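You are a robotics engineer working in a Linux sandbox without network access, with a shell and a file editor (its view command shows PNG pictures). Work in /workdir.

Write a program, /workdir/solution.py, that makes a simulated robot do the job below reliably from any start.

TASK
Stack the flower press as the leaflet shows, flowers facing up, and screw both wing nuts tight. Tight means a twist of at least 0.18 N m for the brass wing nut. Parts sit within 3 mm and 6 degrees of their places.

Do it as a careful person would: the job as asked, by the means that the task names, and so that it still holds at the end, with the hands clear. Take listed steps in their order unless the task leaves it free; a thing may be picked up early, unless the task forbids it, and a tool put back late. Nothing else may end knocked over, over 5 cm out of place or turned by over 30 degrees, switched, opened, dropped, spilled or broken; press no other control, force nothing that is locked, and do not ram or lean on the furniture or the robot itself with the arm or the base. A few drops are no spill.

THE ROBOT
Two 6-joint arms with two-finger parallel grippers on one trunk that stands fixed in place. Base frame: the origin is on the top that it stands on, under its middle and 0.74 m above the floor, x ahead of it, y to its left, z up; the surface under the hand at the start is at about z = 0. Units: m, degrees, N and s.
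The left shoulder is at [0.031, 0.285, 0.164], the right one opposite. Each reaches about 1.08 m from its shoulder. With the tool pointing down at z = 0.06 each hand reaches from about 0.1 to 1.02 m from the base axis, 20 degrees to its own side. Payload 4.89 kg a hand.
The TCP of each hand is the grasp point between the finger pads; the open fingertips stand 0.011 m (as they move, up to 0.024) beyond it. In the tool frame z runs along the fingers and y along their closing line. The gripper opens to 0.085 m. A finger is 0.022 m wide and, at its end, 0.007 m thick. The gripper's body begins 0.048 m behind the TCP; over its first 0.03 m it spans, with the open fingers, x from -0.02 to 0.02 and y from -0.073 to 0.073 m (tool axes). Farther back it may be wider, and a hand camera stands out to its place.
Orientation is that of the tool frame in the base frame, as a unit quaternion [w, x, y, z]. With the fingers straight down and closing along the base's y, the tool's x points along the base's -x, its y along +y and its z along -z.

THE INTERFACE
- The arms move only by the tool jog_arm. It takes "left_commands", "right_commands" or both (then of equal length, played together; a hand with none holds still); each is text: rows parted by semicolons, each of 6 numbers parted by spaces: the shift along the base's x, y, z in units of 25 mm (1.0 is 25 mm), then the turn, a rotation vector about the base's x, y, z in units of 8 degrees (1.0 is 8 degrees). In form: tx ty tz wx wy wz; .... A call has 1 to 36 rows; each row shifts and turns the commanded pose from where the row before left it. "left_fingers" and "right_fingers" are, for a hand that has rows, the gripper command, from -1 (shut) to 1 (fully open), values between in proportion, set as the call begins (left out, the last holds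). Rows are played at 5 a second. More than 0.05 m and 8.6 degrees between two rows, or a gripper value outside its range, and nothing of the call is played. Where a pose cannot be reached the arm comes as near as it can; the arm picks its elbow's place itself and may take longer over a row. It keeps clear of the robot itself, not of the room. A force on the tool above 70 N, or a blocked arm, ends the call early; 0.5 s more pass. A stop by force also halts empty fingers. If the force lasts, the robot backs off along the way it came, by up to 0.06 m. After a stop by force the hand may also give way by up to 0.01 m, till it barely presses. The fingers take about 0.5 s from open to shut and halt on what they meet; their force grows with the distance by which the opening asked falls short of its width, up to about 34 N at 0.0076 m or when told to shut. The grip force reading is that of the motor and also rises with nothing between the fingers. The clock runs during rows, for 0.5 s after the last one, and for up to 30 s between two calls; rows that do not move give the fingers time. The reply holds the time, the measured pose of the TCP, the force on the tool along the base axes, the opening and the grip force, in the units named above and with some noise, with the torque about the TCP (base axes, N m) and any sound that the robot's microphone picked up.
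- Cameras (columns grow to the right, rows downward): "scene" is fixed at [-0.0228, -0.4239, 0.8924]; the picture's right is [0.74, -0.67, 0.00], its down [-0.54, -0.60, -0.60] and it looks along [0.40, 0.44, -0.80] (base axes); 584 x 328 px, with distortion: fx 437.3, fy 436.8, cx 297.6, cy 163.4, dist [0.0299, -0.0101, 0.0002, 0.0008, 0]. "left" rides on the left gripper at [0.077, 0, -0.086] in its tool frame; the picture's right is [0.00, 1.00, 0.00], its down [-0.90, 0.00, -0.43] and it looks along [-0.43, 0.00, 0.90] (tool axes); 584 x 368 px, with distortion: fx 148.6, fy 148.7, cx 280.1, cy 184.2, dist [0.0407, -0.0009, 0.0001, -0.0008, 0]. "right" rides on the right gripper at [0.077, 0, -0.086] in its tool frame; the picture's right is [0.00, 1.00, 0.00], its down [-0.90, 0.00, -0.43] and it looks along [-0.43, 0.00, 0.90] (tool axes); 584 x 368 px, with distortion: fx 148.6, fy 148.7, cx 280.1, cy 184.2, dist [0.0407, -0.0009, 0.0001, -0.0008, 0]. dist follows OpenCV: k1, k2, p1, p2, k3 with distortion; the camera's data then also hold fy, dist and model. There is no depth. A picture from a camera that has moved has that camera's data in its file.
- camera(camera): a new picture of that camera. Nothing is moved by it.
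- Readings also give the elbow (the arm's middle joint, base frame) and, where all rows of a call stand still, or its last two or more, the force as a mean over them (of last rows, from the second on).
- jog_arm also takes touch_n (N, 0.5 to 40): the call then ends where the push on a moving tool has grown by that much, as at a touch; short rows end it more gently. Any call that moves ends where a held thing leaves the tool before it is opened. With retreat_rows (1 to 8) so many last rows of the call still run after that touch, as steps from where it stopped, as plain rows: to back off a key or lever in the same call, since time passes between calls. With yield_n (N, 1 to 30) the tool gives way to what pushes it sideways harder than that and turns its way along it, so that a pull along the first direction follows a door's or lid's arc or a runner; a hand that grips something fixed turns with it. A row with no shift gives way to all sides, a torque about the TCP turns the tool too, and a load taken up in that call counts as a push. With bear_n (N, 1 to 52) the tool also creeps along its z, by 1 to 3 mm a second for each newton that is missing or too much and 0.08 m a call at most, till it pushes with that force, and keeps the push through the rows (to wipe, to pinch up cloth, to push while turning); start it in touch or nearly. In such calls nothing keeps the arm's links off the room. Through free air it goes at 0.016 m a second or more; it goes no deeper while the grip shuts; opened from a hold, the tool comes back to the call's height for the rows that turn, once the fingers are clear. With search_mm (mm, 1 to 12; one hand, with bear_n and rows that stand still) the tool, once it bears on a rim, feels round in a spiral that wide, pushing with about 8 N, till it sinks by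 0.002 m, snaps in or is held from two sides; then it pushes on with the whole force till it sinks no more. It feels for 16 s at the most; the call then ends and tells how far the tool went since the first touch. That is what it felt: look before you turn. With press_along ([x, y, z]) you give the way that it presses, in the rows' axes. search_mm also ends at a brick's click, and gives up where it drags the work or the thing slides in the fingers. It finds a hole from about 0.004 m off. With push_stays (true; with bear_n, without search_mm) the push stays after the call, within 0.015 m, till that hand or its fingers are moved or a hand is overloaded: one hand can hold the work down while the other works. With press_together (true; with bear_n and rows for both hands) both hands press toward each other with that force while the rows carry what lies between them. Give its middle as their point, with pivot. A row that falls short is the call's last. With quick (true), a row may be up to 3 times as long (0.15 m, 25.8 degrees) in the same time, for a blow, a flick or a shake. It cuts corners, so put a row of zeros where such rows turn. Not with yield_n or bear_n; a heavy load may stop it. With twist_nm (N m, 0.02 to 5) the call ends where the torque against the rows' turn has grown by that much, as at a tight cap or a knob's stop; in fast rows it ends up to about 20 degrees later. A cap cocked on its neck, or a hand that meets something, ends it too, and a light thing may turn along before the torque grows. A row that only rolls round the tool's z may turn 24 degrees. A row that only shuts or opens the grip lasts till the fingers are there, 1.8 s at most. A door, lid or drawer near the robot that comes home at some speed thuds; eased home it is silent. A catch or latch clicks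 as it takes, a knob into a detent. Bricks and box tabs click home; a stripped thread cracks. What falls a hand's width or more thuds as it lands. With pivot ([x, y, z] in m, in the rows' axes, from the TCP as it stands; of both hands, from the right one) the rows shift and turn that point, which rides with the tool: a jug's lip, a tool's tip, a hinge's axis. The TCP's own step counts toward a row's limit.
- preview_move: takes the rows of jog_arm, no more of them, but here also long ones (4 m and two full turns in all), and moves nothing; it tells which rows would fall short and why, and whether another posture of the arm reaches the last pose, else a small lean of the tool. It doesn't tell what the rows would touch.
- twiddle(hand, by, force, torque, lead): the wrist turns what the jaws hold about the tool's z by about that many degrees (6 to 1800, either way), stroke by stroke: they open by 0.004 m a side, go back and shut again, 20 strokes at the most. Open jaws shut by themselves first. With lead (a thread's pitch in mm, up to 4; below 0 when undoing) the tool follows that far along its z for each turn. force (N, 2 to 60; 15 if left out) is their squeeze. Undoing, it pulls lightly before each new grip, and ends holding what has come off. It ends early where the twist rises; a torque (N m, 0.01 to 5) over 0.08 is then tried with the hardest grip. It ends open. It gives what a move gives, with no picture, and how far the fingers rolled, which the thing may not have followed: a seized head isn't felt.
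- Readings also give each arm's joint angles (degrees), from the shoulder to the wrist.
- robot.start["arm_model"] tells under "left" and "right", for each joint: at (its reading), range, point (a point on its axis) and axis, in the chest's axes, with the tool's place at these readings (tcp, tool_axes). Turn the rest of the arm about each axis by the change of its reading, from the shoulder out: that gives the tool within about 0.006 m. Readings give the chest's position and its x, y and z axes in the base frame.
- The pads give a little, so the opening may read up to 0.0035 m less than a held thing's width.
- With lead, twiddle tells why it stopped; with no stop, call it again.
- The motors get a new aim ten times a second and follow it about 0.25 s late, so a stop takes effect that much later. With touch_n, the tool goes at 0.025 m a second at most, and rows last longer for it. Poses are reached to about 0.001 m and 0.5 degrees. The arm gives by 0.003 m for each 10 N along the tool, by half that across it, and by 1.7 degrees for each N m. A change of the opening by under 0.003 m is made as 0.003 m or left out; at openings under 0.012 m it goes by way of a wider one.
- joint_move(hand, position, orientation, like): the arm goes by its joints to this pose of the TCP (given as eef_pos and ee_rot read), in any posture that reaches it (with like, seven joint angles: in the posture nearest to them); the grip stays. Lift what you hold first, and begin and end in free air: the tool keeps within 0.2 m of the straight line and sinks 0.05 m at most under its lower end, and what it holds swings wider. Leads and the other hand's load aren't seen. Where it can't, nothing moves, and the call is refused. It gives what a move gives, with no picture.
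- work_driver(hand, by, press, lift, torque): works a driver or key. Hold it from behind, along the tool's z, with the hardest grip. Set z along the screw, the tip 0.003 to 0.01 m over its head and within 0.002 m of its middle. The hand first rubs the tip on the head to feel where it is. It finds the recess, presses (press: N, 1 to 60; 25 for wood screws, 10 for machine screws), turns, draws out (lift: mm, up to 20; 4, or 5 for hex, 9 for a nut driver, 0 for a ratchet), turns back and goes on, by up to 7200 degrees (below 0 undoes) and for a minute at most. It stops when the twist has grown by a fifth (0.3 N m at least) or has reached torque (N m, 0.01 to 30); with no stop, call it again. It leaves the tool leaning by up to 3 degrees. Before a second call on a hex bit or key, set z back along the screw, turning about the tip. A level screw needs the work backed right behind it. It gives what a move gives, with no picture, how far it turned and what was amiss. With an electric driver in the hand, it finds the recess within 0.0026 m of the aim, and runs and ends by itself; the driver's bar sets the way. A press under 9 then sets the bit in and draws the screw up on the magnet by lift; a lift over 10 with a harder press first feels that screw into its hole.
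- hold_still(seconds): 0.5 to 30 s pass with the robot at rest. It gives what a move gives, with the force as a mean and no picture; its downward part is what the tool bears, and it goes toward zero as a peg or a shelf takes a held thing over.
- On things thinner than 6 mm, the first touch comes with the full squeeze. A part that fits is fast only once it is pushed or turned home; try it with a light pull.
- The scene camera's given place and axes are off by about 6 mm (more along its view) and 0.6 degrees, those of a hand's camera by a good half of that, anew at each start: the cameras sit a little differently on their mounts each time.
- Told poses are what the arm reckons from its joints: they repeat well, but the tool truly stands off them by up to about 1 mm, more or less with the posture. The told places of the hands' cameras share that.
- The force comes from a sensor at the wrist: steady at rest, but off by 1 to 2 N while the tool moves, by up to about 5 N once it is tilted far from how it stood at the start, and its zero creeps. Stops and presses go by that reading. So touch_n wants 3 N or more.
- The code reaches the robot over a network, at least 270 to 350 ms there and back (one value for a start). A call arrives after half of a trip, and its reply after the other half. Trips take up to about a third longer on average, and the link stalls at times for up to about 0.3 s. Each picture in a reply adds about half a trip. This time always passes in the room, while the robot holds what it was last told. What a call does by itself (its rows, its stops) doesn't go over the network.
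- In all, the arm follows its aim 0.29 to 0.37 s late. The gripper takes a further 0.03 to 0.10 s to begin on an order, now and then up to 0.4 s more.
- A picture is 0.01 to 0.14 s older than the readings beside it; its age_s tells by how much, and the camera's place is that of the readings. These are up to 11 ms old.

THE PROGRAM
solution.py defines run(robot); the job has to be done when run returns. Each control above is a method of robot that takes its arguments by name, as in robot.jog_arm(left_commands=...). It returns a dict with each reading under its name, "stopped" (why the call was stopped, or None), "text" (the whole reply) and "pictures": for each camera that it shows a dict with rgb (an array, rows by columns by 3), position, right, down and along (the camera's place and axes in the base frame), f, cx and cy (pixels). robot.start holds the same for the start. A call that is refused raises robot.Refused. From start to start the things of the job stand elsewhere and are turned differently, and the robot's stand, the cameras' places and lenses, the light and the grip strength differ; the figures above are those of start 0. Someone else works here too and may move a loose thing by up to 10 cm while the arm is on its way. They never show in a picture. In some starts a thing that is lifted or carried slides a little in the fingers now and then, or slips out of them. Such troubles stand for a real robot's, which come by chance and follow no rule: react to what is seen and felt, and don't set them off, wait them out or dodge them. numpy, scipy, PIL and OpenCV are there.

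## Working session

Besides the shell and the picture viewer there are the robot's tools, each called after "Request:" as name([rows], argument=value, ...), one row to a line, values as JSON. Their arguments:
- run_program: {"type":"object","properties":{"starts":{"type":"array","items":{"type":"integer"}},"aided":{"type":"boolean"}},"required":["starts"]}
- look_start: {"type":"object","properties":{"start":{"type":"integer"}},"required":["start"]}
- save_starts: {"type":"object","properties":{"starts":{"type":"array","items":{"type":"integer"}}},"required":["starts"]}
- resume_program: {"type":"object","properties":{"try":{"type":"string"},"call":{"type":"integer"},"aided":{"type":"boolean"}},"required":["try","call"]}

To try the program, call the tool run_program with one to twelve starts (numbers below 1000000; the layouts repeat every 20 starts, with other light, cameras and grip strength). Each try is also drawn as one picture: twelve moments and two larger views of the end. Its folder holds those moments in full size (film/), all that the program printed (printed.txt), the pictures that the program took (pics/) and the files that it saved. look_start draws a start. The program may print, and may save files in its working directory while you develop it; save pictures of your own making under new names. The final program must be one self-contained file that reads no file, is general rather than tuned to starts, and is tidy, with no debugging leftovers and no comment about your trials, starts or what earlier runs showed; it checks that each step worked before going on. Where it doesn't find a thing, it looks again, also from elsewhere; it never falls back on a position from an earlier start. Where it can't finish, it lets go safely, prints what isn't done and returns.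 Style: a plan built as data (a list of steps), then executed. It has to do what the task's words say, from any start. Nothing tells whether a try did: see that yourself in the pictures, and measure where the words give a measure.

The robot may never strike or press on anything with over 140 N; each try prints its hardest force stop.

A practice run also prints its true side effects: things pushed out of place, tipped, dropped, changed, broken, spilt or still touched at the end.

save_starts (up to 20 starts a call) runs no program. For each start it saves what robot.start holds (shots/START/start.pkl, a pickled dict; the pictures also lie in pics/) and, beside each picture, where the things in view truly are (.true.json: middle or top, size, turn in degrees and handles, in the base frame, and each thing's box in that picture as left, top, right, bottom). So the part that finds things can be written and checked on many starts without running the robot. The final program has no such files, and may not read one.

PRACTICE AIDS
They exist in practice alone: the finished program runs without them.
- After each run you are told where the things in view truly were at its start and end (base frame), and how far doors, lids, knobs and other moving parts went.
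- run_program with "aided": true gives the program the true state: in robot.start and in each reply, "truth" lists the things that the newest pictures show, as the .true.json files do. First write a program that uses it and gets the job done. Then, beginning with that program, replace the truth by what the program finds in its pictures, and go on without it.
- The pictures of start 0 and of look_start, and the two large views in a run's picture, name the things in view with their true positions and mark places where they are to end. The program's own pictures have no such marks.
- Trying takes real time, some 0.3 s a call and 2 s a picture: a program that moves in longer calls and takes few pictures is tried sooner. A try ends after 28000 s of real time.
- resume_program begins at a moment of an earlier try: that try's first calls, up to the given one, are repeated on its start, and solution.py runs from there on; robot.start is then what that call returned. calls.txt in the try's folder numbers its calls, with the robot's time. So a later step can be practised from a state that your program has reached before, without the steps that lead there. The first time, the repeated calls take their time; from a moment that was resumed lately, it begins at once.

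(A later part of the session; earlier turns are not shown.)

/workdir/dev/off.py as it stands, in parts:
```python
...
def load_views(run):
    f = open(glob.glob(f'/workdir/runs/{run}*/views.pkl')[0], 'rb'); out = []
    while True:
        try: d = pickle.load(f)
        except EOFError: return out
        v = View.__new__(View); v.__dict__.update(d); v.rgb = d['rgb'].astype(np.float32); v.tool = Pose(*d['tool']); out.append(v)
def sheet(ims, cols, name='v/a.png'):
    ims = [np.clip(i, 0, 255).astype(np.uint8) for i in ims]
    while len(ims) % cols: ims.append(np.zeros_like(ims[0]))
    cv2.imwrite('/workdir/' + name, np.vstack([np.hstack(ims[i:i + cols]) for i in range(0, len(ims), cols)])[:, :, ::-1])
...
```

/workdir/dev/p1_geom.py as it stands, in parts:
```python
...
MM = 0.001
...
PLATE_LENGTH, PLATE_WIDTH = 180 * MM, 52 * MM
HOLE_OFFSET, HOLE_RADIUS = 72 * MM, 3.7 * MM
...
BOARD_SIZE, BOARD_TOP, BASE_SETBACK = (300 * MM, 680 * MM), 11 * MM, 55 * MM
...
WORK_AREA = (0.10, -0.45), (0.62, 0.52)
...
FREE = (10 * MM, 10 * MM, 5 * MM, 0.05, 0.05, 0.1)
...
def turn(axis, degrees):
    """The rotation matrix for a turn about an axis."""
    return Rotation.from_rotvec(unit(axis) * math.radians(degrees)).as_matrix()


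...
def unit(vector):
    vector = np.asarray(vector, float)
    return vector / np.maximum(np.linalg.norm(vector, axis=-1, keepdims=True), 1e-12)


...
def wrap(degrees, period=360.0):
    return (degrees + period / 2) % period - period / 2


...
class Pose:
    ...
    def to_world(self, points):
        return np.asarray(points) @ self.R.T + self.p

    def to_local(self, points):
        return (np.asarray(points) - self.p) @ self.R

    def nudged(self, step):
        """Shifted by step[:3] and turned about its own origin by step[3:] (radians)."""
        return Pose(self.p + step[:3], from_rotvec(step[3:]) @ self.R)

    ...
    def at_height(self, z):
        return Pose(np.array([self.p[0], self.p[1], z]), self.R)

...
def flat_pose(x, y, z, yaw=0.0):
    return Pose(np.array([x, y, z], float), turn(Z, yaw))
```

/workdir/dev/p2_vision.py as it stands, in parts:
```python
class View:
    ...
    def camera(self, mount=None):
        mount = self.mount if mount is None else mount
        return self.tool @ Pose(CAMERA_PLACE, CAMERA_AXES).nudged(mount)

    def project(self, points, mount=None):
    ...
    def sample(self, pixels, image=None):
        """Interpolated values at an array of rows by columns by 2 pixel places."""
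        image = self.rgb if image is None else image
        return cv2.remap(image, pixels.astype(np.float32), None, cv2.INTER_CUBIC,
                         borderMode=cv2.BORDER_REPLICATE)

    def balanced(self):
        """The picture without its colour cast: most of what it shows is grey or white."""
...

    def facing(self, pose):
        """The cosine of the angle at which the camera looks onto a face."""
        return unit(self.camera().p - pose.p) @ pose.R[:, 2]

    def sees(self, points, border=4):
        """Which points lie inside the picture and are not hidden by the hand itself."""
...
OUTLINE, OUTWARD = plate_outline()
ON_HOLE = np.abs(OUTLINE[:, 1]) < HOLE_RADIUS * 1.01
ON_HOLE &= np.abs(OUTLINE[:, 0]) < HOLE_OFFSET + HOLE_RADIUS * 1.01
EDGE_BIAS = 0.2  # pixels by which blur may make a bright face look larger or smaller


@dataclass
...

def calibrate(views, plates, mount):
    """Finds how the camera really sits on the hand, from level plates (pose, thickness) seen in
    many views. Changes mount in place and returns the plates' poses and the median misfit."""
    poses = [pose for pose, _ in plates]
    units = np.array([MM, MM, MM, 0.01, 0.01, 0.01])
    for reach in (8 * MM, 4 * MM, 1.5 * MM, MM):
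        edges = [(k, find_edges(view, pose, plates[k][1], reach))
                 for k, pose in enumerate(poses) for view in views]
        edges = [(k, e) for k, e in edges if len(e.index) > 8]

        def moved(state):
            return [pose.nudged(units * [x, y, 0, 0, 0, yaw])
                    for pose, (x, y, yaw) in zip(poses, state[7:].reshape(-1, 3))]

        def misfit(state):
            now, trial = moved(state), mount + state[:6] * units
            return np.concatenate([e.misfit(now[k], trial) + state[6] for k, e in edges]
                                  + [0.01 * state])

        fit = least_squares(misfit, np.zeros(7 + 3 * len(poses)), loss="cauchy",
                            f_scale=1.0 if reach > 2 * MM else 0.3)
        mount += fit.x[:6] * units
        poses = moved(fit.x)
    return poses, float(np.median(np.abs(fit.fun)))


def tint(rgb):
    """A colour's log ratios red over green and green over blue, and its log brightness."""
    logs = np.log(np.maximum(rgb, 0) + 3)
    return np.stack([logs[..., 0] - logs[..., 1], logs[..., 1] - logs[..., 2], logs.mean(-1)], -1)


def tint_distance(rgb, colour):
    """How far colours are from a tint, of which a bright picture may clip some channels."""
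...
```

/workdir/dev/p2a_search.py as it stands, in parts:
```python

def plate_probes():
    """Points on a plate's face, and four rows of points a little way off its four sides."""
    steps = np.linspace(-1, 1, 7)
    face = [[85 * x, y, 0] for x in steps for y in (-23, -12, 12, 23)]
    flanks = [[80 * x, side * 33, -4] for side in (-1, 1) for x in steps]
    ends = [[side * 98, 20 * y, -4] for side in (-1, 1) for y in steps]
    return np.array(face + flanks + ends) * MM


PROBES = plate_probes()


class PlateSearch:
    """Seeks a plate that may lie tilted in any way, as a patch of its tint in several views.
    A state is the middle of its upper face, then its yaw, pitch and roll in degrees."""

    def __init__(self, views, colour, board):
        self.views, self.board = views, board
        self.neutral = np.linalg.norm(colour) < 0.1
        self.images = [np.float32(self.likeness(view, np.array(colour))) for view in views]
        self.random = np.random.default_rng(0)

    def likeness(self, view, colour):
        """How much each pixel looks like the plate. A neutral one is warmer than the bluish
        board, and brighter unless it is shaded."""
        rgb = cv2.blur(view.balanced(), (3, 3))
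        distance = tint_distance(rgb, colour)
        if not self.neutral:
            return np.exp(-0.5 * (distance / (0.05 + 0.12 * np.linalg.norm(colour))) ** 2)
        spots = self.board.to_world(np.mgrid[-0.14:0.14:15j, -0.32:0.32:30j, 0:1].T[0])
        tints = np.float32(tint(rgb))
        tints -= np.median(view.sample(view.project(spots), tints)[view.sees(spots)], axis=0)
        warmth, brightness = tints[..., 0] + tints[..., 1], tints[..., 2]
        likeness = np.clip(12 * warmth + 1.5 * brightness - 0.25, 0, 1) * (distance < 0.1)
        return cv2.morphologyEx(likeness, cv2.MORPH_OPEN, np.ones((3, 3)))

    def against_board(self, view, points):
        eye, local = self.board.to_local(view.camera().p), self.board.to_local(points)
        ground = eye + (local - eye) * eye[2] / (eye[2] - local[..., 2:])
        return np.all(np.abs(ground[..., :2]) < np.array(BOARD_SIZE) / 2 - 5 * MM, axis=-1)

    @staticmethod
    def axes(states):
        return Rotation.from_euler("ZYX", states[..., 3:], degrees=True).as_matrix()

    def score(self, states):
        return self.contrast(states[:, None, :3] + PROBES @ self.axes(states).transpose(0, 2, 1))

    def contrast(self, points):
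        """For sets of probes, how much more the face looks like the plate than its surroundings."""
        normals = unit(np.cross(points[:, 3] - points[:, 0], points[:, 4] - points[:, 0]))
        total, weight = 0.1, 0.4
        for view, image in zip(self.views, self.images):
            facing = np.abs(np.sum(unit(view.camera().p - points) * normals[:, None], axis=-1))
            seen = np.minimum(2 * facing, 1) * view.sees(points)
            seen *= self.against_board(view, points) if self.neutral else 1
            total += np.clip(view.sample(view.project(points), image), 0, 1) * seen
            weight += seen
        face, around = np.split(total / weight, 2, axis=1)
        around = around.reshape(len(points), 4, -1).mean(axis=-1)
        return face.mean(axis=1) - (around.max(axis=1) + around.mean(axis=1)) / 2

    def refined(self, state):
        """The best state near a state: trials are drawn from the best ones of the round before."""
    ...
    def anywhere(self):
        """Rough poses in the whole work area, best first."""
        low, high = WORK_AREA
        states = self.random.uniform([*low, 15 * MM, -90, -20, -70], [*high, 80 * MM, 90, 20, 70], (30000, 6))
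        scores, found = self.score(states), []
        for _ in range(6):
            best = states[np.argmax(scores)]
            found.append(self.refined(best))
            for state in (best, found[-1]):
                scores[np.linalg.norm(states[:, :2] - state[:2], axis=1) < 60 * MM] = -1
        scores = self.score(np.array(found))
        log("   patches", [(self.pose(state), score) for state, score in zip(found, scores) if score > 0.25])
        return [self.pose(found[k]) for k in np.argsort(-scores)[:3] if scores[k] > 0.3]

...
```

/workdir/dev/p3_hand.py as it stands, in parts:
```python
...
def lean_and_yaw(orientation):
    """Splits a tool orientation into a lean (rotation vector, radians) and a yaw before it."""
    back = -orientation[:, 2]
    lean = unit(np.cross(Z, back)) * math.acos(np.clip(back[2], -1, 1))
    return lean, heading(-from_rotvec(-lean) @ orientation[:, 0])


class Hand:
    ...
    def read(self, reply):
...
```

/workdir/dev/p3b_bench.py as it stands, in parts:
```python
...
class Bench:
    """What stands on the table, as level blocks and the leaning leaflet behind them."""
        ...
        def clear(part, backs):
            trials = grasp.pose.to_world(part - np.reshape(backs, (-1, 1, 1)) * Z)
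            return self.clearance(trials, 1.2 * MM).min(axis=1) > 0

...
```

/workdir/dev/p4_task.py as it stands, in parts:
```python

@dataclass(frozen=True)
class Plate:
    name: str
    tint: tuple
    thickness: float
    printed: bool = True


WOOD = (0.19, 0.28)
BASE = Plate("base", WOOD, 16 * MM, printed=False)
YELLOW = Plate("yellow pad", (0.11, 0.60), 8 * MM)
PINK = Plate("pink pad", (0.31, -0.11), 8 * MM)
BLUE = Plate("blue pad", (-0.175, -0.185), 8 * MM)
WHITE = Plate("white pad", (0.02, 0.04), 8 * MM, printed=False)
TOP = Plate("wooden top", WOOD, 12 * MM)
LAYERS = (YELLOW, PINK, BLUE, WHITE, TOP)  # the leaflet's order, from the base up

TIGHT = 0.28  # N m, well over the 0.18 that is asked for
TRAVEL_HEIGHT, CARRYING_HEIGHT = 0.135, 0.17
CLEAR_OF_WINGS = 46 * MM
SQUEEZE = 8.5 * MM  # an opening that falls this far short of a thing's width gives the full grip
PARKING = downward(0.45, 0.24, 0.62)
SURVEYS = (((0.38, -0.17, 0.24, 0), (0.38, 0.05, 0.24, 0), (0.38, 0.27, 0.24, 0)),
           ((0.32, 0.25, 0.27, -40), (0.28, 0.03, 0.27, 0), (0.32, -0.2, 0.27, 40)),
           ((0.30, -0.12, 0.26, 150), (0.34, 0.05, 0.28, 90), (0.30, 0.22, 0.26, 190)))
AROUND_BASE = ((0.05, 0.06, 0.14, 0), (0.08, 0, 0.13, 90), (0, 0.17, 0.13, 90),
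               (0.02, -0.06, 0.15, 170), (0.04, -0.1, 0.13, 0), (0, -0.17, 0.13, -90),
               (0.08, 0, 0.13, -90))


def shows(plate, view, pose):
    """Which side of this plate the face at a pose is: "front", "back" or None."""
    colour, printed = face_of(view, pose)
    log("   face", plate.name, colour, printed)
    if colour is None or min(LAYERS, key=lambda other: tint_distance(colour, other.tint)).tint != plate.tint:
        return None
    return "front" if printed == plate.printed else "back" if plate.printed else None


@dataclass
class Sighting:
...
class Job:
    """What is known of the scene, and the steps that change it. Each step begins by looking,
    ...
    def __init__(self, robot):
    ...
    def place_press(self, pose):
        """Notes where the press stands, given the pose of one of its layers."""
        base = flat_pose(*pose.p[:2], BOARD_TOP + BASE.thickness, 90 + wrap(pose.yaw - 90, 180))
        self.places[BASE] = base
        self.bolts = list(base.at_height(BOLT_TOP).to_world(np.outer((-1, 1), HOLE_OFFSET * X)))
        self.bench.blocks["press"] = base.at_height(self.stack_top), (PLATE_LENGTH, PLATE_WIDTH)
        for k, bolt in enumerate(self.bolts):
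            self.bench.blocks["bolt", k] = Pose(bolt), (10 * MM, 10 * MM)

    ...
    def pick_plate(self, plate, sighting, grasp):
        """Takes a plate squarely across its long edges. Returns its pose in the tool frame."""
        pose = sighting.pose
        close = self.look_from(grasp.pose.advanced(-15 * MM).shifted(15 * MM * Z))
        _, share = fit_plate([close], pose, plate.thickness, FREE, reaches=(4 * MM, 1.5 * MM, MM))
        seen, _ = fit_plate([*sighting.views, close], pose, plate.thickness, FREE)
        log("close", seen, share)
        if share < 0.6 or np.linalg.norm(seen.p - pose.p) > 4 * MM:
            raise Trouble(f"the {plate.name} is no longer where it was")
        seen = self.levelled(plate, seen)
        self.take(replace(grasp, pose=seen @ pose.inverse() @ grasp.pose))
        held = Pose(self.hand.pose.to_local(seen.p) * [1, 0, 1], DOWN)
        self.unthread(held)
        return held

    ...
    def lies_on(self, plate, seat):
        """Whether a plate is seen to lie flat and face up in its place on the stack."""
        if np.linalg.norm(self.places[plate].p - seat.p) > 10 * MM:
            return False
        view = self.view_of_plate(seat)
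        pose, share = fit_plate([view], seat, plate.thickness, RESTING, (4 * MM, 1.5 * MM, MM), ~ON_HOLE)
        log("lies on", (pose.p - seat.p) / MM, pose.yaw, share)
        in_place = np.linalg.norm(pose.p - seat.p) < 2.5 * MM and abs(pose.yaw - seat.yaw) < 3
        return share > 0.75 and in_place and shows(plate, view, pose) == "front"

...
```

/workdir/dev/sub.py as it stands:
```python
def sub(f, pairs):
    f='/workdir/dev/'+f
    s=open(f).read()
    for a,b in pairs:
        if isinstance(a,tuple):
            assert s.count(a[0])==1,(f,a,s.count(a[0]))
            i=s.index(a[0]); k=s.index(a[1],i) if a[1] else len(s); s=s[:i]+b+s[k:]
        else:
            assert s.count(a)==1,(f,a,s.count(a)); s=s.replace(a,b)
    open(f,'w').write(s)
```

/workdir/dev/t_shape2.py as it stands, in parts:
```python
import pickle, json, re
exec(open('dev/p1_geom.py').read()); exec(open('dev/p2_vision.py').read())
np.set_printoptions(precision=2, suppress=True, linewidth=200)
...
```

```bash
cd /workdir; cp -r dev /tmp/dev_ctx7_start; cat > /tmp/e.py <<'E'
exec(open('/workdir/dev/sub.py').read())
sub('p2_vision.py',[
(("@dataclass\nclass Edges:","def calibrate("),'''@dataclass
class Edges:
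    """Where a view shows points of a plate's outline, measured across the edge."""
    view: View
    points: np.ndarray
    pixels: np.ndarray
    normals: np.ndarray
    expected: int

    def misfit(self, pose, mount=None):
        drawn = self.view.project(pose.to_world(self.points), mount)
        return np.sum((drawn - self.pixels) * self.normals, axis=1)


def find_edges(view, pose, thickness, reach, use=True, solid=False):
    """Looks up to reach metres either way for the first colour step off the plate's face. For a
    solid colour, where the flanks look like the face, it takes the nearest step off the body."""
    points, outward = pose.to_world(OUTLINE), OUTWARD @ pose.R.T
    pixels = view.project(points)
    along = unit(view.project(points + MM * np.cross(pose.R[:, 2], outward)) - pixels)
    across = view.project(points + MM * outward) - pixels
    normals = unit(across - along * np.sum(across * along, axis=1, keepdims=True))
    scale = np.sum(across * normals, axis=1) / MM
    flank = np.sum((view.project(points - thickness * pose.R[:, 2]) - pixels) * normals, axis=1)
    points -= np.outer(solid & ~ON_HOLE & (flank > 0), thickness * pose.R[:, 2])
    pixels = view.project(points)
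    usable = use & view.sees(points) & view.sees(points + 2 * MM * outward) & (scale > 200)
    usable &= view.facing(pose) > 0.25
    if reach < 2 * MM:
        usable &= np.where(ON_HOLE, scale * HOLE_RADIUS > 2.2, solid | (flank < 0.3) | (flank > 3.5))
    else:
        usable &= ~ON_HOLE
    steps = np.arange(-16, 16.01, 0.25)
    line = pixels[:, None] + steps[:, None] * normals[:, None]
    spread = np.where(ON_HOLE, 0.3, 1.0)[:, None, None] * along[:, None]
    profile = sum(view.sample(line + k * spread) for k in (-1, 0, 1)) / 3
    profile = cv2.GaussianBlur(profile, (15, 1), 2.0)
    slope = np.linalg.norm(np.gradient(profile, steps, axis=1), axis=2)
    window = np.abs(steps) <= np.clip(reach * scale, 1.5, 14)[:, None]
    peak = np.zeros_like(window)
    peak[:, 1:-1] = (slope[:, 1:-1] >= slope[:, :-2]) & (slope[:, 1:-1] > slope[:, 2:])
    strongest = np.max(slope * window, axis=1, keepdims=True)
    peak &= window & (slope > np.maximum(6.0, 0.45 * strongest))
    index = np.flatnonzero(usable & peak.any(axis=1))
    at = np.argmin(np.where(peak[index], np.abs(steps) if solid else steps, np.inf), axis=1)
    before, top, after = (slope[index, at + k] for k in (-1, 0, 1))
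    offset = steps[at] + 0.125 * (before - after) / (before - 2 * top + after)
    found = pixels[index] + offset[:, None] * normals[index]
    return Edges(view, pose.to_local(points[index]), found, normals[index], int(usable.sum()))


def fit_plate(views, pose, thickness, slack, reaches=(12 * MM, *CLOSE_REACHES), **options):
    """Fits a plate's upper face to the views. Slack is the expected error of each of the
    pose's six numbers. Returns the pose and the share of its outline that the views confirm."""
    state, slack = np.zeros(7), np.array([*slack, EDGE_BIAS])
    for reach in reaches:
        edges = [find_edges(view, pose.nudged((state * slack)[:6]), thickness, reach, **options)
                 for view in views]

        def misfit(share):
            step = share * slack
            moved = pose.nudged(step[:6])
            return np.concatenate([e.misfit(moved) + step[6] for e in edges] + [0.3 * share])

        blur = 1.0 if reach > 2 * MM else 0.3
        fit = least_squares(misfit, state, loss="cauchy", f_scale=blur)
        state = fit.x
    confirmed = np.sum(np.abs(fit.fun[:-7]) < 0.6)
    return pose.nudged((state * slack)[:6]), confirmed / max(sum(e.expected for e in edges), 30)


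'''),
("EDGE_BIAS = 0.2  # pixels by which blur may make a bright face look larger or smaller\n","EDGE_BIAS = 0.2  # pixels by which blur may make a bright face look larger or smaller\nCLOSE_REACHES = 4 * MM, 1.5 * MM, MM\n"),
("len(e.index) > 8","len(e.points) > 8"),
("    for reach in (8 * MM, 4 * MM, 1.5 * MM, MM):","    for reach in (8 * MM, *CLOSE_REACHES):"),
('''    def facing(self, pose):''','''    def paint(self, image, value, pose, size, depth=0.0):
        """Sets the pixels of an image that show a block, given by the pose of its upper face."""
        steps = np.linspace(-0.5, 0.5, 9)
        points = pose.to_world(list(itertools.product(steps * size[0], steps * size[1], (0, -depth))))
        pixels = self.project(points[self.camera().to_local(points)[:, 2] > 0.02])
        if len(pixels):
            cv2.fillConvexPoly(image, cv2.convexHull(np.int32(pixels.round())), value)

    def facing(self, pose):'''),
])
sub('p4_task.py',[
("reaches=(4 * MM, 1.5 * MM, MM))","CLOSE_REACHES)"),
("RESTING, (4 * MM, 1.5 * MM, MM), ~ON_HOLE)","RESTING, CLOSE_REACHES, use=~ON_HOLE)"),
(("\n\n@dataclass(frozen=True)\nclass Plate:","TIGHT = 0.28"),"\n\n"),
('''        self.bench.blocks["press"] = base.at_height(self.stack_top), (PLATE_LENGTH, PLATE_WIDTH)
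''','''        for plate in self.stacked:
            self.bench.blocks.pop(plate, None)
        self.bench.blocks[self.stacked[-1]] = base.at_height(self.stack_top), (PLATE_LENGTH, PLATE_WIDTH)
'''),
(('''    if colour is None or min(LAYERS''','''@dataclass
class Sighting'''),'''    if colour is None:
        return None
    nearest = min(LAYERS, key=lambda other: tint_distance(colour, other.tint)).tint
    return {(BROWN, False): "back", (plate.tint, plate.printed): "front"}.get((nearest, printed))


'''),
])
sub('p1_geom.py',[
('''@dataclass
class Pose:''','''@dataclass(frozen=True)
class Plate:
    """A layer of the press, with the tint of its front. All backs are plain brown."""
    name: str
    tint: tuple
    thickness: float
    printed: bool = True


BROWN = (0.19, 0.28)
BASE = Plate("base", BROWN, 16 * MM, printed=False)
YELLOW = Plate("yellow pad", (0.11, 0.60), 8 * MM)
PINK = Plate("pink pad", (0.31, -0.11), 8 * MM)
BLUE = Plate("blue pad", (-0.175, -0.185), 8 * MM)
WHITE = Plate("white pad", (0.02, 0.04), 8 * MM, printed=False)
TOP = Plate("wooden top", BROWN, 12 * MM)
LAYERS = (YELLOW, PINK, BLUE, WHITE, TOP)  # the leaflet's order, from the base up


@dataclass
class Pose:''')])
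sub('p2a_search.py',[
(("    def __init__(self, views, colour, board):","    @staticmethod"),'''    def __init__(self, views, colour, bench):
        self.views, self.colour, self.bench = views, colour, bench
        self.evidence = []
        for view in views:
            likeness, doubt = self.likeness(view), self.doubt(view)
            self.evidence.append(np.float32(np.dstack([likeness * (1 - doubt), 1 - likeness * doubt])))
        self.random = np.random.default_rng(0)

    def likeness(self, view):
        """How much each pixel looks like the plate. A white one is warmer than the bluish board,
        and brighter unless it is shaded."""
        rgb = cv2.blur(view.balanced(), (3, 3))
        distance = tint_distance(rgb, self.colour)
        if self.colour != WHITE.tint:
            return np.exp(-0.5 * (distance / (0.05 + 0.14 * np.linalg.norm(self.colour))) ** 2)
        spots = self.bench.board.to_world(np.mgrid[-0.14:0.14:15j, -0.32:0.32:30j, 0:1].T[0])
        tints = np.float32(tint(rgb))
        tints -= np.median(view.sample(view.project(spots), tints)[view.sees(spots)], axis=0)
        warmth, brightness = tints[..., 0] + tints[..., 1], tints[..., 2]
        likeness = np.clip(12 * warmth + 1.5 * brightness - 0.25, 0, 1) * (distance < 0.1)
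        return cv2.morphologyEx(likeness, cv2.MORPH_OPEN, np.ones((3, 3)))

    def doubt(self, view):
        """Where the tint may be that of something else: the room and the leaflet, for white the
        table too, and for brown the kit's wood and card."""
        doubt, board = np.ones(view.rgb.shape[:2], np.uint8), self.bench.board
        if self.colour == WHITE.tint:
            view.paint(doubt, 0, board, np.array(BOARD_SIZE) - 10 * MM)
        else:
            view.paint(doubt, 0, board @ Pose(-30 * MM * X), (0.4, 1.0))
        for name, (pose, size) in sorted(self.bench.blocks.items(), key=lambda item: item[1][0].p[2]):
            if self.colour == BROWN and name != "board":
                view.paint(doubt, 1, pose, size, pose.p[2] - BOARD_TOP)
                view.paint(doubt, int(name not in (YELLOW, PINK, BLUE, WHITE)), pose, size)
        return doubt

'''),
(("        total, weight = 0.1, 0.4","        around = around.reshape"),'''        sums = np.array([0.05, 0.2])
        for view, evidence in zip(self.views, self.evidence):
            facing = np.abs(np.sum(unit(view.camera().p - points) * normals[:, None], axis=-1))
            seen = np.minimum(2 * facing, 1) * view.sees(points)
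            sums = sums + np.clip(view.sample(view.project(points), evidence), 0, 1) * seen[..., None]
        face, around = np.split(sums[..., 0] / sums[..., 1], 2, axis=1)
'''),
(("        return [self.pose(found[k])",None),'''        return [(score, self.pose(state)) for state, score in zip(found, scores) if score > 0.3]

    def near(self, guess, thickness):
        """Poses near a guess that suit the views, each with a measure of how well they do."""
        for roll in (-65, -30, 0, 30, 65):
            rough = self.pose(self.refined(np.array([*guess.p, guess.yaw, 0, roll])))
            for solid in {False, self.colour == BROWN}:
                pose, share = fit_plate(self.views, rough, thickness, FREE, solid=solid)
                contrast = self.contrast(pose.to_world(PROBES)[None])[0]
                log("   near", solid, pose, pose.R[:, 2], contrast, share)
                if contrast > 0.3 and share > 0.6:
                    yield share + contrast / 2, pose
'''),
('''"""Rough poses in the whole work area, best first."""''','''"""Rough poses in the whole work area, each with its score."""'''),
])
E
python3 /tmp/e.py
cat > dev/t_near.py <<'E'
exec(open('/workdir/dev/off.py').read())
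import re
LOG=[]
def log(*a): LOG.append(a)
PL={p.name:p for p in LAYERS}
def job_at(run,call):
    rows=[l.rstrip('\n').split('\t') for l in open(glob.glob(f'/workdir/runs/{run}*/states.txt')[0])]
    r=[r for r in rows if int(r[0])<=call][-1]
    def _bench(d):
        b = Bench.__new__(Bench); b.__dict__.update(d); return b
    class R0: start=pickle.load(open('/workdir/shots/0/start.pkl','rb'))
    j=Job(R0); j.hand.mount[:]=eval(r[2]); j.__dict__.update(eval(r[3],globals(),{'_bench':_bench}))
    if 'press' in j.bench.blocks:
        b=j.bench.blocks.pop('press'); j.bench.blocks[j.stacked[-1]]=b
    return j
def cases(run):
    V=load_views(run); seen=set()
    for l in open(glob.glob(f'/workdir/runs/{run}*/dev_log.txt')[0]):
        m=re.match(r'#(\d+) sight\+ (\w+ \w+) .*\(\(\((\S+) (\S+) (\S+)\) (\S+) (\S+)\)\)',l)
        if m:
            call=int(m[1]); t=np.array([float(m[k]) for k in range(3,8)])
            vs=[v for v in V if v.call<=call][-3:]
            key=tuple(t)
            if np.linalg.norm(vs[1].tool.p[:2]-t[:2])<0.07 and (key not in seen or len(sys.argv)>2):
                seen.add(key); yield call,PL[m[2]],t,vs
if __name__=='__main__' and sys.argv[0].endswith('t_near.py'):
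  for s in sys.argv[1].split(','):
    run=s if '_' in s else f'019_start{s}'
    for call,plate,t,vs in cases(run):
        j=job_at(run,call); j.bench.blocks.pop(plate,None)
        guess=flat_pose(*vs[1].tool.p[:2],0.04 if vs[1].tool.p[2]<0.137 else vs[1].tool.p[2]-0.075,lean_and_yaw(vs[1].tool.R)[1])
        t0=time.time(); LOG.clear()
        fits=[f for c in dict.fromkeys((plate.tint,BROWN)) for f in PlateSearch(vs,c,j.bench).near(guess,plate.thickness)]
        tilt=min(t[4],180-t[4])
        if fits:
            sc,p=max(fits,key=lambda f:f[0]); c=p.to_world(-plate.thickness/2*Z)
            e=np.linalg.norm(c-t[:3])*1000
            print(s,call,plate.name,t[3:],'err %.1f dtilt %.1f dyaw %.1f score %.2f n %d'%(e,p.tilt-tilt,wrap(p.yaw-t[3],180),sc,len(fits)),shows(plate,max(vs,key=lambda v:v.facing(p)),p),'%.1fs'%(time.time()-t0),'BAD' if e>2.5 or abs(p.tilt-tilt)>3 else '')
        else: print(s,call,plate.name,t[3:],'NONE off %.0f'%(1000*np.linalg.norm(guess.p[:2]-t[:2])),[(round(a[4],2),round(a[5],2)) for a in LOG if a[0]=='   near'])
E
(python3 dev/t_near.py 80,81,82,83,84,85 > /tmp/n1.txt 2>&1 &  python3 dev/t_near.py 86,87,89,90,91,92 > /tmp/n2.txt 2>&1; wait); cat /tmp/n1.txt /tmp/n2.txt | cut -c1-220
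```

```text
80 82 yellow pad [-88.   3.] err 0.7 dtilt 0.4 dyaw 0.4 score 1.37 n 5 front 5.9s 
80 156 pink pad [-90.  38.] err 1.5 dtilt -0.6 dyaw -0.1 score 1.26 n 5 front 4.7s 
81 103 yellow pad [-76.  19.] err 0.5 dtilt -0.5 dyaw -0.4 score 1.39 n 5 front 6.5s 
81 290 blue pad [-101.   36.] err 1.2 dtilt -0.7 dyaw -0.2 score 1.16 n 5 front 6.9s 
81 368 white pad [-90.  51.] err 0.7 dtilt 0.7 dyaw -0.1 score 1.28 n 5 front 7.1s 
81 397 white pad [-93.  39.] err 1.0 dtilt -0.3 dyaw -0.3 score 1.38 n 5 front 6.2s 
81 418 white pad [-93.  11.] err 0.7 dtilt 0.1 dyaw -0.1 score 1.42 n 5 front 6.7s 
81 445 white pad [-92.  28.] err 0.7 dtilt 0.4 dyaw 0.3 score 1.44 n 5 front 5.5s 
82 103 yellow pad [-79.  18.] err 0.3 dtilt -0.0 dyaw 0.0 score 1.37 n 5 front 5.9s 
82 119 yellow pad [-77.  19.] err 0.1 dtilt 0.1 dyaw -0.1 score 1.38 n 5 front 5.6s 
82 197 pink pad [-90.   0.] err 0.6 dtilt 0.0 dyaw -0.2 score 1.35 n 5 front 5.7s 
82 246 pink pad [-85.   8.] err 0.4 dtilt -0.2 dyaw 0.5 score 1.36 n 5 front 5.5s 
82 291 pink pad [-91.  21.] err 0.9 dtilt 0.1 dyaw -0.0 score 1.35 n 5 front 5.1s 
82 381 blue pad [-90.  55.] err 1.5 dtilt -1.7 dyaw 0.2 score 1.13 n 2 front 5.3s 
82 409 blue pad [-90.  63.] err 0.4 dtilt 0.7 dyaw -0.3 score 1.11 n 3 front 5.5s 
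82 432 blue pad [-90.  67.] err 0.6 dtilt 0.1 dyaw -0.1 score 1.15 n 3 front 4.9s 
82 457 blue pad [-90.  62.] err 0.6 dtilt -0.0 dyaw -0.3 score 1.15 n 3 front 4.7s 
84 103 yellow pad [-90.  54.] err 1.3 dtilt 0.1 dyaw 0.3 score 1.20 n 5 front 5.0s 
84 165 yellow pad [89. 21.] err 1.1 dtilt 0.2 dyaw -0.6 score 1.29 n 5 front 7.3s 
84 244 pink pad [-90.  61.] err 0.6 dtilt -0.5 dyaw 0.3 score 1.10 n 3 front 7.3s 
84 396 blue pad [-96.  63.] err 0.4 dtilt 0.0 dyaw 0.2 score 1.16 n 3 front 6.4s 
84 418 blue pad [-90.   0.] err 0.7 dtilt 0.1 dyaw 0.4 score 1.29 n 5 front 5.8s 
84 580 wooden top [-90. 164.] err 1.5 dtilt -1.2 dyaw -0.0 score 1.26 n 10 back 2.2s 
85 103 yellow pad [-69.  16.] err 1.3 dtilt -0.2 dyaw 0.2 score 1.39 n 5 front 4.9s 
85 253 blue pad [-98.  56.] err 2.0 dtilt -1.6 dyaw 0.4 score 1.13 n 3 front 4.5s 
85 321 blue pad [89. 57.] err 1.6 dtilt 0.4 dyaw -0.1 score 1.13 n 4 front 5.5s 
85 413 white pad [-96.  54.] err 1.8 dtilt -0.1 dyaw -0.2 score 1.21 n 2 front 5.0s 
85 479 white pad [-90.  53.] err 1.2 dtilt -0.3 dyaw -0.4 score 1.20 n 4 front 4.9s 
85 564 wooden top [-90.  44.] err 1.5 dtilt -0.5 dyaw -0.0 score 1.18 n 3 front 2.8s 
86 100 yellow pad [-79.   9.] err 0.7 dtilt -0.0 dyaw -0.4 score 1.40 n 5 front 6.7s 
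86 176 pink pad [-91.  19.] err 0.5 dtilt -0.0 dyaw -0.1 score 1.32 n 3 front 7.5s 
86 360 wooden top [-90. 165.] err 0.5 dtilt -0.0 dyaw -0.2 score 1.27 n 10 back 3.4s 
89 103 yellow pad [-90.  50.] err 1.1 dtilt 0.3 dyaw -0.3 score 1.21 n 5 front 6.2s 
90 103 yellow pad [-90.   0.] err 0.9 dtilt 0.9 dyaw -0.1 score 1.36 n 5 front 5.1s 
90 181 pink pad [-87.  38.] err 0.9 dtilt -0.6 dyaw 0.3 score 1.24 n 5 front 6.2s 
90 375 wooden top [-90. 157.] err 0.7 dtilt 0.6 dyaw 0.4 score 1.20 n 10 back 2.4s 
90 472 wooden top [-90.  41.] NONE off 21 [(np.float64(0.08), np.float64(0.56)), (np.float64(0.22), np.float64(0.3)), (np.float64(0.08), np.float64(0.57)), (np.float64(0.21), np.float64(0.3)), (np.float64(0.21), np.float
91 141 pink pad [-87.   8.] err 0.8 dtilt -0.2 dyaw -0.1 score 1.39 n 3 front 6.8s 
91 222 blue pad [-90.  60.] err 0.5 dtilt -1.8 dyaw -0.1 score 1.15 n 2 front 6.7s 
91 345 white pad [-111.   23.] err 1.1 dtilt -0.6 dyaw 0.2 score 1.41 n 5 front 5.2s 
```

```bash
cd /workdir; cat > /tmp/a.py <<'E'
exec(open('/workdir/dev/t_near.py').read())
run='019_start90'
for call,plate,t,vs in cases(run):
    if call==472: break
j=job_at(run,call); j.bench.blocks.pop(plate,None)
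S=PlateSearch(vs,BROWN,j.bench)
tp=Pose(t[:3],turn(Y,41)@turn(Z,90))@Pose(6*MM*Z)
print(S.contrast(tp.to_world(PROBES)[None]), fit_plate(vs,tp,plate.thickness,FREE,solid=True)[1], fit_plate(vs,tp,plate.thickness,FREE)[1])
ims=[]
for v,e in zip(vs,S.evidence):
    im=v.rgb.copy()
    for p in v.project(tp.to_world(PROBES)): cv2.circle(im,tuple(int(x) for x in p),1,(0,255,0),-1)
    ims+=[im,np.dstack([e[...,0],e[...,0],1-e[...,1]])*255]
sheet(ims,2)
E
python3 /tmp/a.py
```

```text
[0.22] 0.9444444444444444 0.8695652173913043
```

View /workdir/v/a.png

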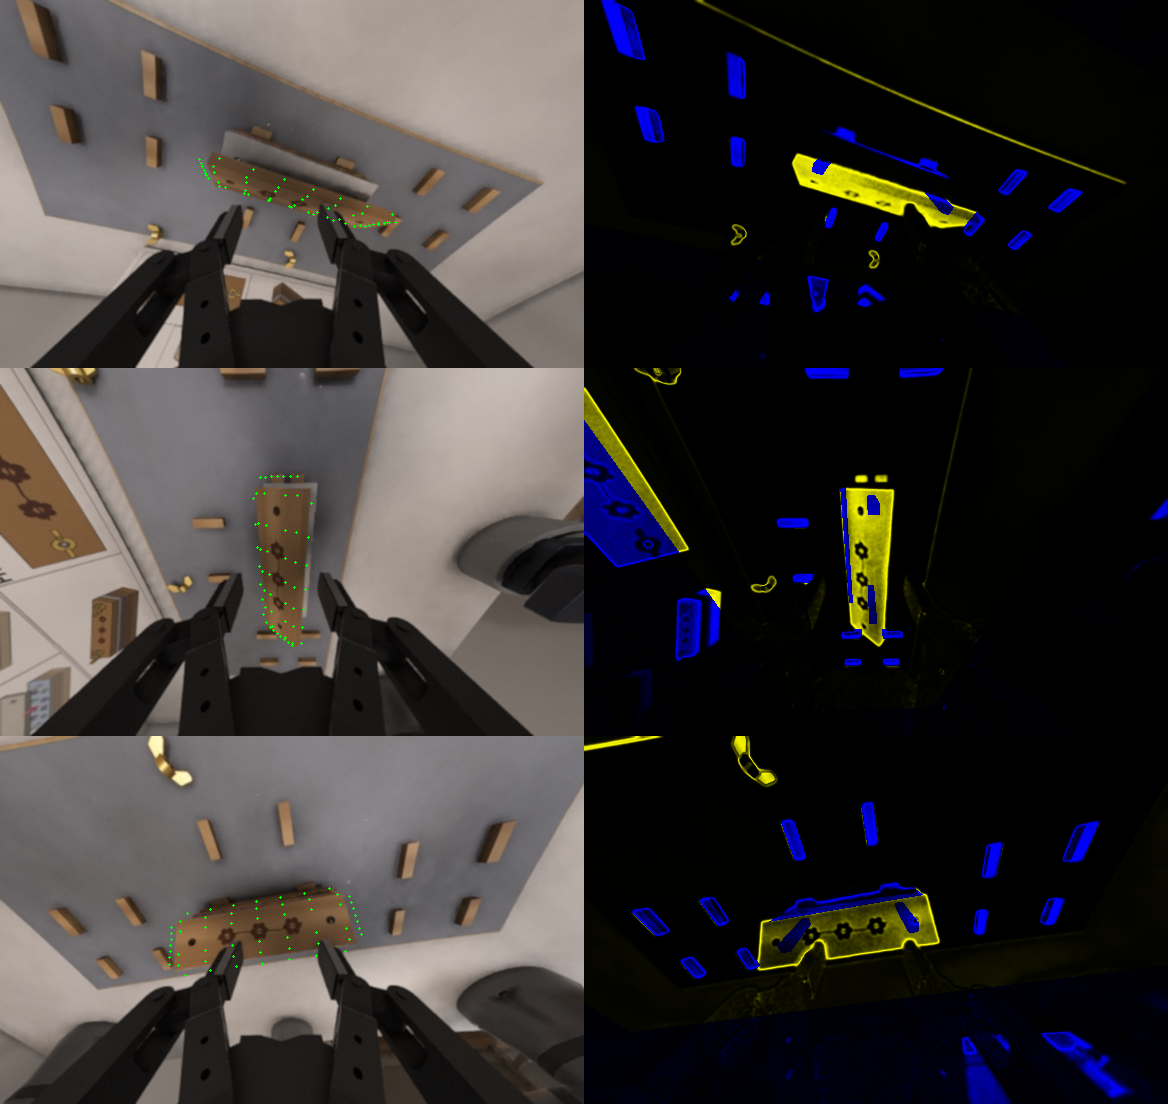

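```bash
cd /workdir; cat > /tmp/a.py <<'E'
import re,glob,numpy as np
T={}
for f in glob.glob('/workdir/runs/01[4-9]*/dev_log.txt'):
    for l in open(f):
        m=re.match(r'#(\d+)\s+face (base|wooden top) \[(\S+) (\S+) (\S+)\]',l)
        if m:
            c=np.log(np.array([float(m[k]) for k in (3,4,5)])+3); t=(c[0]-c[1],c[1]-c[2])
            if t[0]>0.08 and t[1]>0.1 and t[1]<0.5: T.setdefault((m[2],int(m[1])<30),[]).append(t)
for k,v in T.items(): print(k,len(v),np.percentile(v,[2,25,50,75,98],axis=0).round(3).T)
E
python3 /tmp/a.py
```

```text
('base', True) 91 [[0.156 0.169 0.2   0.223 0.244]
 [0.205 0.245 0.272 0.31  0.374]]
('wooden top', True) 72 [[0.16  0.168 0.197 0.213 0.233]
 [0.206 0.242 0.268 0.285 0.328]]
('wooden top', False) 95 [[0.229 0.241 0.249 0.273 0.285]
 [0.311 0.339 0.352 0.394 0.427]]
```

```bash
cd /workdir; cat > /tmp/e.py <<'E'
exec(open('/workdir/dev/sub.py').read())
sub('p1_geom.py',[("BROWN = (0.19, 0.28)","BROWN = (0.21, 0.30)")])
open('/workdir/dev/p2a_search.py','w').write('''

def plate_probes():
    """Points on a plate's face and in four rows a little way off its sides, and for the latter
    the directions that lead off it."""
    steps = np.linspace(-1, 1, 7)
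    face = [[85 * x, y, 0, 0, 0, 0] for x in steps for y in (-23, -12, 12, 23)]
    flanks = [[80 * x, side * 32, 0, 0, side, 0] for side in (-1, 1) for x in steps]
    ends = [[side * 97, 20 * y, 0, side, 0, 0] for side in (-1, 1) for y in steps]
    return np.hsplit(np.array(face + flanks + ends) * MM, 2)


PROBES, OFF_PLATE = plate_probes()


class PlateSearch:
    """Seeks a plate that may lie tilted in any way, as a patch of a tint in several views.
    A state is the middle of its upper face, then its yaw, pitch and roll in degrees."""

    def __init__(self, views, colour, thickness, bench):
        self.views, self.colour, self.thickness, self.bench = views, colour, thickness, bench
        self.evidence = []
        for view in views:
            likeness, doubt = self.likeness(view), self.doubt(view)
            self.evidence.append(np.float32(np.dstack([likeness * (1 - doubt), 1 - likeness * doubt])))
        self.random = np.random.default_rng(0)

    def likeness(self, view):
        """How much each pixel looks like the plate. A white one is warmer than the bluish board,
        and brighter unless it is shaded."""
        rgb = cv2.blur(view.balanced(), (3, 3))
        distance = tint_distance(rgb, self.colour)
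        if self.colour != WHITE.tint:
            return np.exp(-(distance / (0.06 + 0.25 * np.linalg.norm(self.colour))) ** 4)
        spots = self.bench.board.to_world(np.mgrid[-0.14:0.14:15j, -0.32:0.32:30j, 0:1].T[0])
        tints = np.float32(tint(rgb))
        tints -= np.median(view.sample(view.project(spots), tints)[view.sees(spots)], axis=0)
        warmth, brightness = tints[..., 0] + tints[..., 1], tints[..., 2]
        likeness = np.clip(12 * warmth + 1.5 * brightness - 0.25, 0, 1) * (distance < 0.1)
        return cv2.morphologyEx(likeness, cv2.MORPH_OPEN, np.ones((3, 3)))

    def doubt(self, view):
        """Where the tint may be that of something else: the room and the leaflet, for white the
        table too, and for brown the kit's wood and card."""
        doubt, board = np.ones(view.rgb.shape[:2], np.uint8), self.bench.board
        if self.colour == WHITE.tint:
            view.paint(doubt, 0, board, np.array(BOARD_SIZE) - 10 * MM)
        else:
            view.paint(doubt, 0, board @ Pose(-30 * MM * X), (0.4, 1.0))
        for name, (pose, size) in sorted(self.bench.blocks.items(), key=lambda item: item[1][0].p[2]):
            if self.colour == BROWN and name != "board":
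                view.paint(doubt, 1, pose, size, pose.p[2] - BOARD_TOP)
                view.paint(doubt, int(name not in (YELLOW, PINK, BLUE, WHITE)), pose, size)
        return doubt

    def contrast(self, places, axes):
        """For many poses, how much more the face looks like the plate than its surroundings do."""
        sums = np.array([0.05, 0.2])
        for view, evidence in zip(self.views, self.evidence):
            eyes = (view.camera().p - places)[:, None] @ axes
            flank_in_view = np.sum((eyes - PROBES) * OFF_PLATE, axis=-1, keepdims=True) > 0
            probes = PROBES - flank_in_view * self.thickness * Z
            points = places[:, None] + probes @ axes.transpose(0, 2, 1)
            seen = np.clip(2 * unit(eyes)[..., 2], 0, 1) * view.sees(points)
            sums = sums + np.clip(view.sample(view.project(points), evidence), 0, 1) * seen[..., None]
        face, around = np.split(sums[..., 0] / sums[..., 1], 2, axis=1)
        around = around.reshape(len(places), 4, -1).mean(axis=-1)
        return face.mean(axis=1) - (around.max(axis=1) + around.mean(axis=1)) / 2

    @staticmethod
    def axes(states):
        return Rotation.from_euler("ZYX", states[..., 3:], degrees=True).as_matrix()

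    def score(self, states):
        return self.contrast(states[:, :3], self.axes(states))

    def refined(self, state):
        """The best pose near a state: trials are drawn from the best ones of the round before."""
        spread = np.diag(np.square([15 * MM, 15 * MM, 15 * MM, 8, 12, 15]))
        for _ in range(14):
            trials = self.random.multivariate_normal(state, spread, 400)
            best = trials[np.argsort(-self.score(trials))[:40]]
            spread = 0.3 * spread + 0.7 * (best - state).T @ (best - state) / len(best)
            state = best.mean(axis=0)
        return Pose(state[:3], self.axes(state))

    def merit(self, pose):
        return self.contrast(pose.p[None], pose.R[None])[0]

    def anywhere(self):
        """Rough poses in the whole work area, each with its merit."""
        low, high = WORK_AREA
        states = self.random.uniform([*low, 15 * MM, -90, -20, -70], [*high, 80 * MM, 90, 20, 70], (30000, 6))
        scores = self.score(states)
        for _ in range(4):
            best = states[np.argmax(scores)]
            pose = self.refined(best)
            for place in (best, pose.p):
                scores[np.linalg.norm(states[:, :2] - place[:2], axis=1) < 60 * MM] = -1
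            log("   patch", pose, self.merit(pose))
            if self.merit(pose) > 0.3:
                yield self.merit(pose), pose

    def near(self, guess):
        """Poses near a guess whose outline the views confirm, each with its merit."""
        for roll in (-65, -30, 0, 30, 65):
            rough = self.refined(np.array([*guess.p, guess.yaw, 0, roll]))
            for solid in {False, self.colour == BROWN} if self.merit(rough) > 0.2 else ():
                pose, share = fit_plate(self.views, rough, self.thickness, FREE, solid=solid)
                log("   near", solid, pose, pose.R[:, 2], self.merit(pose), share)
                if self.merit(pose) > 0.3 and share > 0.6:
                    yield share + self.merit(pose) / 2, pose


def search(method, views, plate, bench, *arguments):
    """The poses that a method of PlateSearch finds for either side of a plate, best first."""
    found = [item for colour in {plate.tint, BROWN}
             for item in method(PlateSearch(views, colour, plate.thickness, bench), *arguments)]
    return [pose for _, pose in sorted(found, key=lambda item: -item[0])]
''')
s=open('/workdir/dev/t_near.py').read()
s=s.replace("PlateSearch(vs,c,j.bench).near(guess,plate.thickness)","PlateSearch(vs,c,plate.thickness,j.bench).near(guess)").replace("(round(a[4],2),round(a[5],2))","(round(float(a[4]),2),round(float(a[5]),2))")
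open('/workdir/dev/t_near.py','w').write(s)
E
python3 /tmp/e.py
cat > dev/t_any.py <<'E'
exec(open('/workdir/dev/t_near.py').read())
for s in sys.argv[1].split(','):
    run=s if '_' in s else f'019_start{s}'
    V=load_views(run); seen={}
    lines=open(glob.glob(f'/workdir/runs/{run}*/dev_log.txt')[0]).readlines()
    t=None
    for l in lines:
        m=re.match(r'#(\d+) sight\+ (\w+ \w+) .*\(\(\((\S+) (\S+) (\S+)\) (\S+) (\S+)\)\)',l)
        if m: plate=PL[m[2]]; t=np.array([float(m[k]) for k in range(3,8)])
        m=re.match(r'#(\d+)\s+patches',l)
        if m and t is not None and seen.setdefault(tuple(t),0)<3:
            seen[tuple(t)]+=1
            call=int(m[1]); vs=[v for v in V if v.call<=call][-3:]
            j=job_at(run,call); j.bench.blocks.pop(plate,None); t0=time.time()
            f=sorted([(sc,c==BROWN,p) for c in {plate.tint,BROWN} for sc,p in PlateSearch(vs,c,plate.thickness,j.bench).anywhere()],key=lambda f:-f[0])
            print(s,call,plate.name,t[3:],' | '.join('%.2f %s d%.0f z%.0f'%(sc,'B' if b else 'F',1000*np.linalg.norm(p.p[:2]-t[:2]),1000*(p.p[2]-t[2])) for sc,b,p in f),'%.1fs'%(time.time()-t0))
E
(python3 dev/t_near.py 80,81,82,83,84,85 > /tmp/n1.txt 2>&1 &  python3 dev/t_near.py 86,87,89,90,91,92 > /tmp/n2.txt 2>&1; wait); cat /tmp/n1.txt /tmp/n2.txt | cut -c1-220 | grep -E "wooden|BAD|NONE|Error|n 1 "; wc -l /tmp/n?.txt
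(python3 dev/t_any.py 80,81,82,83,84,85 > /tmp/m1.txt 2>&1 &  python3 dev/t_any.py 86,87,89,90,91,92 > /tmp/m2.txt 2>&1; wait); cat /tmp/m1.txt /tmp/m2.txt | cut -c1-220
```

```text
84 580 wooden top [-90. 164.] err 1.5 dtilt -1.2 dyaw -0.0 score 1.42 n 10 back 2.6s 
85 564 wooden top [-90.  44.] err 1.4 dtilt 0.2 dyaw -0.1 score 1.29 n 6 front 3.4s 
86 360 wooden top [-90. 165.] err 0.5 dtilt -0.0 dyaw -0.2 score 1.43 n 10 back 2.6s 
90 375 wooden top [-90. 157.] err 0.7 dtilt 0.6 dyaw 0.4 score 1.35 n 10 back 3.3s 
90 472 wooden top [-90.  41.] err 6.1 dtilt -12.8 dyaw -0.2 score 0.89 n 2 front 4.0s BAD
91 222 blue pad [-90.  60.] err 0.4 dtilt -1.1 dyaw -0.1 score 1.17 n 1 front 5.6s 
  29 /tmp/n1.txt
  11 /tmp/n2.txt
  40 total
80 147 pink pad [-90.  38.] 0.64 F d6 z16 | 0.49 F d16 z32 10.1s
80 214 pink pad [ 90. 162.] 0.83 B d4 z2 | 0.60 B d2 z4 | 0.36 B d8 z-25 9.3s
80 223 pink pad [ 90. 162.] 0.70 B d2 z-10 7.9s
80 232 pink pad [ 90. 162.] 0.67 B d7 z-4 | 0.35 B d243 z-11 8.1s
81 94 yellow pad [-76.  19.] 0.88 F d1 z4 | 0.45 F d5 z1 9.6s
81 139 yellow pad [-90.   0.] 0.88 F d1 z4 | 0.33 F d57 z-30 8.7s
81 281 blue pad [-101.   36.] 0.79 F d3 z6 | 0.47 F d2 z13 9.1s
81 359 white pad [-90.  51.] 0.37 F d6 z38 | 0.37 F d325 z-27 8.9s
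82 94 yellow pad [-79.  18.] 0.68 F d1 z-0 8.2s
82 188 pink pad [-90.   0.] 0.89 F d2 z4 | 0.52 F d6 z-11 8.5s
82 237 pink pad [-85.   8.] 0.89 F d2 z4 8.7s
82 282 pink pad [-91.  21.] 0.86 F d2 z2 8.0s
83 148 pink pad [-90. 169.] 0.67 B d3 z9 9.0s
83 157 pink pad [-90. 169.] 0.73 B d5 z11 9.3s
83 166 pink pad [-90. 169.] 0.68 B d6 z10 | 0.51 B d36 z28 | 0.36 B d253 z-4 10.3s
84 94 yellow pad [-90.  54.] 0.44 F d14 z-0 | 0.42 F d28 z26 9.4s
84 156 yellow pad [89. 21.] 0.87 F d1 z3 | 0.32 F d68 z6 8.4s
84 235 pink pad [-90.  61.] 0.65 F d2 z28 | 0.53 F d42 z-19 6.7s
84 253 pink pad [-90.  61.] 0.74 F d4 z3 | 0.46 F d28 z2 6.4s
84 271 pink pad [-90.  61.] 0.83 F d5 z-2 | 0.33 F d31 z-43 6.5s
84 486 white pad [-90.   0.] 0.94 F d1 z3 | 0.50 F d37 z-0 6.6s
85 94 yellow pad [-69.  16.] 0.83 F d1 z2 7.8s
85 226 blue pad [-98.  56.] 0.49 F d2 z24 | 0.33 F d1 z12 6.7s
85 235 blue pad [-98.  56.] 0.73 F d4 z0 | 0.42 F d5 z-6 7.6s
85 244 blue pad [-98.  56.] 0.84 F d5 z-0 | 0.64 F d4 z25 | 0.35 F d57 z-15 7.0s
85 312 blue pad [89. 57.] 0.59 F d2 z24 7.9s
85 404 white pad [-96.  54.] 0.91 F d1 z8 | 0.56 F d27 z33 | 0.52 F d23 z15 7.5s
85 470 white pad [-90.  53.] 0.77 F d3 z9 | 0.69 F d2 z7 7.9s
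85 573 wooden top [-90.  44.] 0.82 B d5 z-1 | 0.49 B d11 z-0 3.7s
85 591 wooden top [-90.  44.] 0.84 B d3 z-2 3.8s
85 609 wooden top [-90.  44.] 0.73 B d3 z0 | 0.41 B d15 z11 3.8s
86 91 yellow pad [-79.   9.] 0.84 F d1 z4 | 0.43 F d9 z-1 10.0s
86 167 pink pad [-91.  19.] 0.83 F d3 z3 | 0.36 F d56 z30 8.6s
87 92 yellow pad [-90. 170.] 0.92 B d1 z2 | 0.85 B d3 z3 8.4s
87 101 yellow pad [-90. 170.] 0.84 B d0 z6 8.4s
87 110 yellow pad [-90. 170.] 0.91 B d3 z2 | 0.58 B d4 z1 | 0.33 B d55 z-12 9.6s
89 94 yellow pad [-90.  50.] 0.61 F d20 z36 | 0.61 F d5 z12 9.1s
90 94 yellow pad [-90.   0.] 0.88 F d1 z3 | 0.33 F d61 z-75 9.3s
90 172 pink pad [-87.  38.] 0.89 F d3 z6 | 0.36 F d12 z34 8.9s
90 384 wooden top [-90. 157.] 0.60 B d25 z21 | 0.60 B d51 z43 | 0.48 B d47 z22 4.4s
90 463 wooden top [-90.  41.] 0.61 B d22 z-23 | 0.58 B d44 z10 4.1s
90 490 wooden top [-90.  41.] 0.81 B d3 z-3 | 0.66 B d27 z32 | 0.48 B d9 z4 3.6s
90 508 wooden top [-90.  41.] 0.88 B d2 z4 | 0.59 B d347 z-150 | 0.57 B d331 z-127 4.4s
91 213 blue pad [-90.  60.] 0.85 F d4 z4 | 0.49 F d31 z-51 | 0.31 F d41 z-39 8.8s
91 231 blue pad [-90.  60.] 0.40 F d25 z-38 | 0.39 F d17 z-19 8.1s
91 240 blue pad [-90.  60.] 0.84 F d5 z3 | 0.33 F d62 z20 8.3s
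92 129 yellow pad [-91. 180.] 0.92 B d3 z3 | 0.67 B d3 z25 10.8s
92 138 yellow pad [-91. 180.] 0.92 B d2 z-0 | 0.62 B d56 z23 9.6s
92 147 yellow pad [-91. 180.] 0.85 B d3 z4 | 0.85 B d3 z5 11.0s
```

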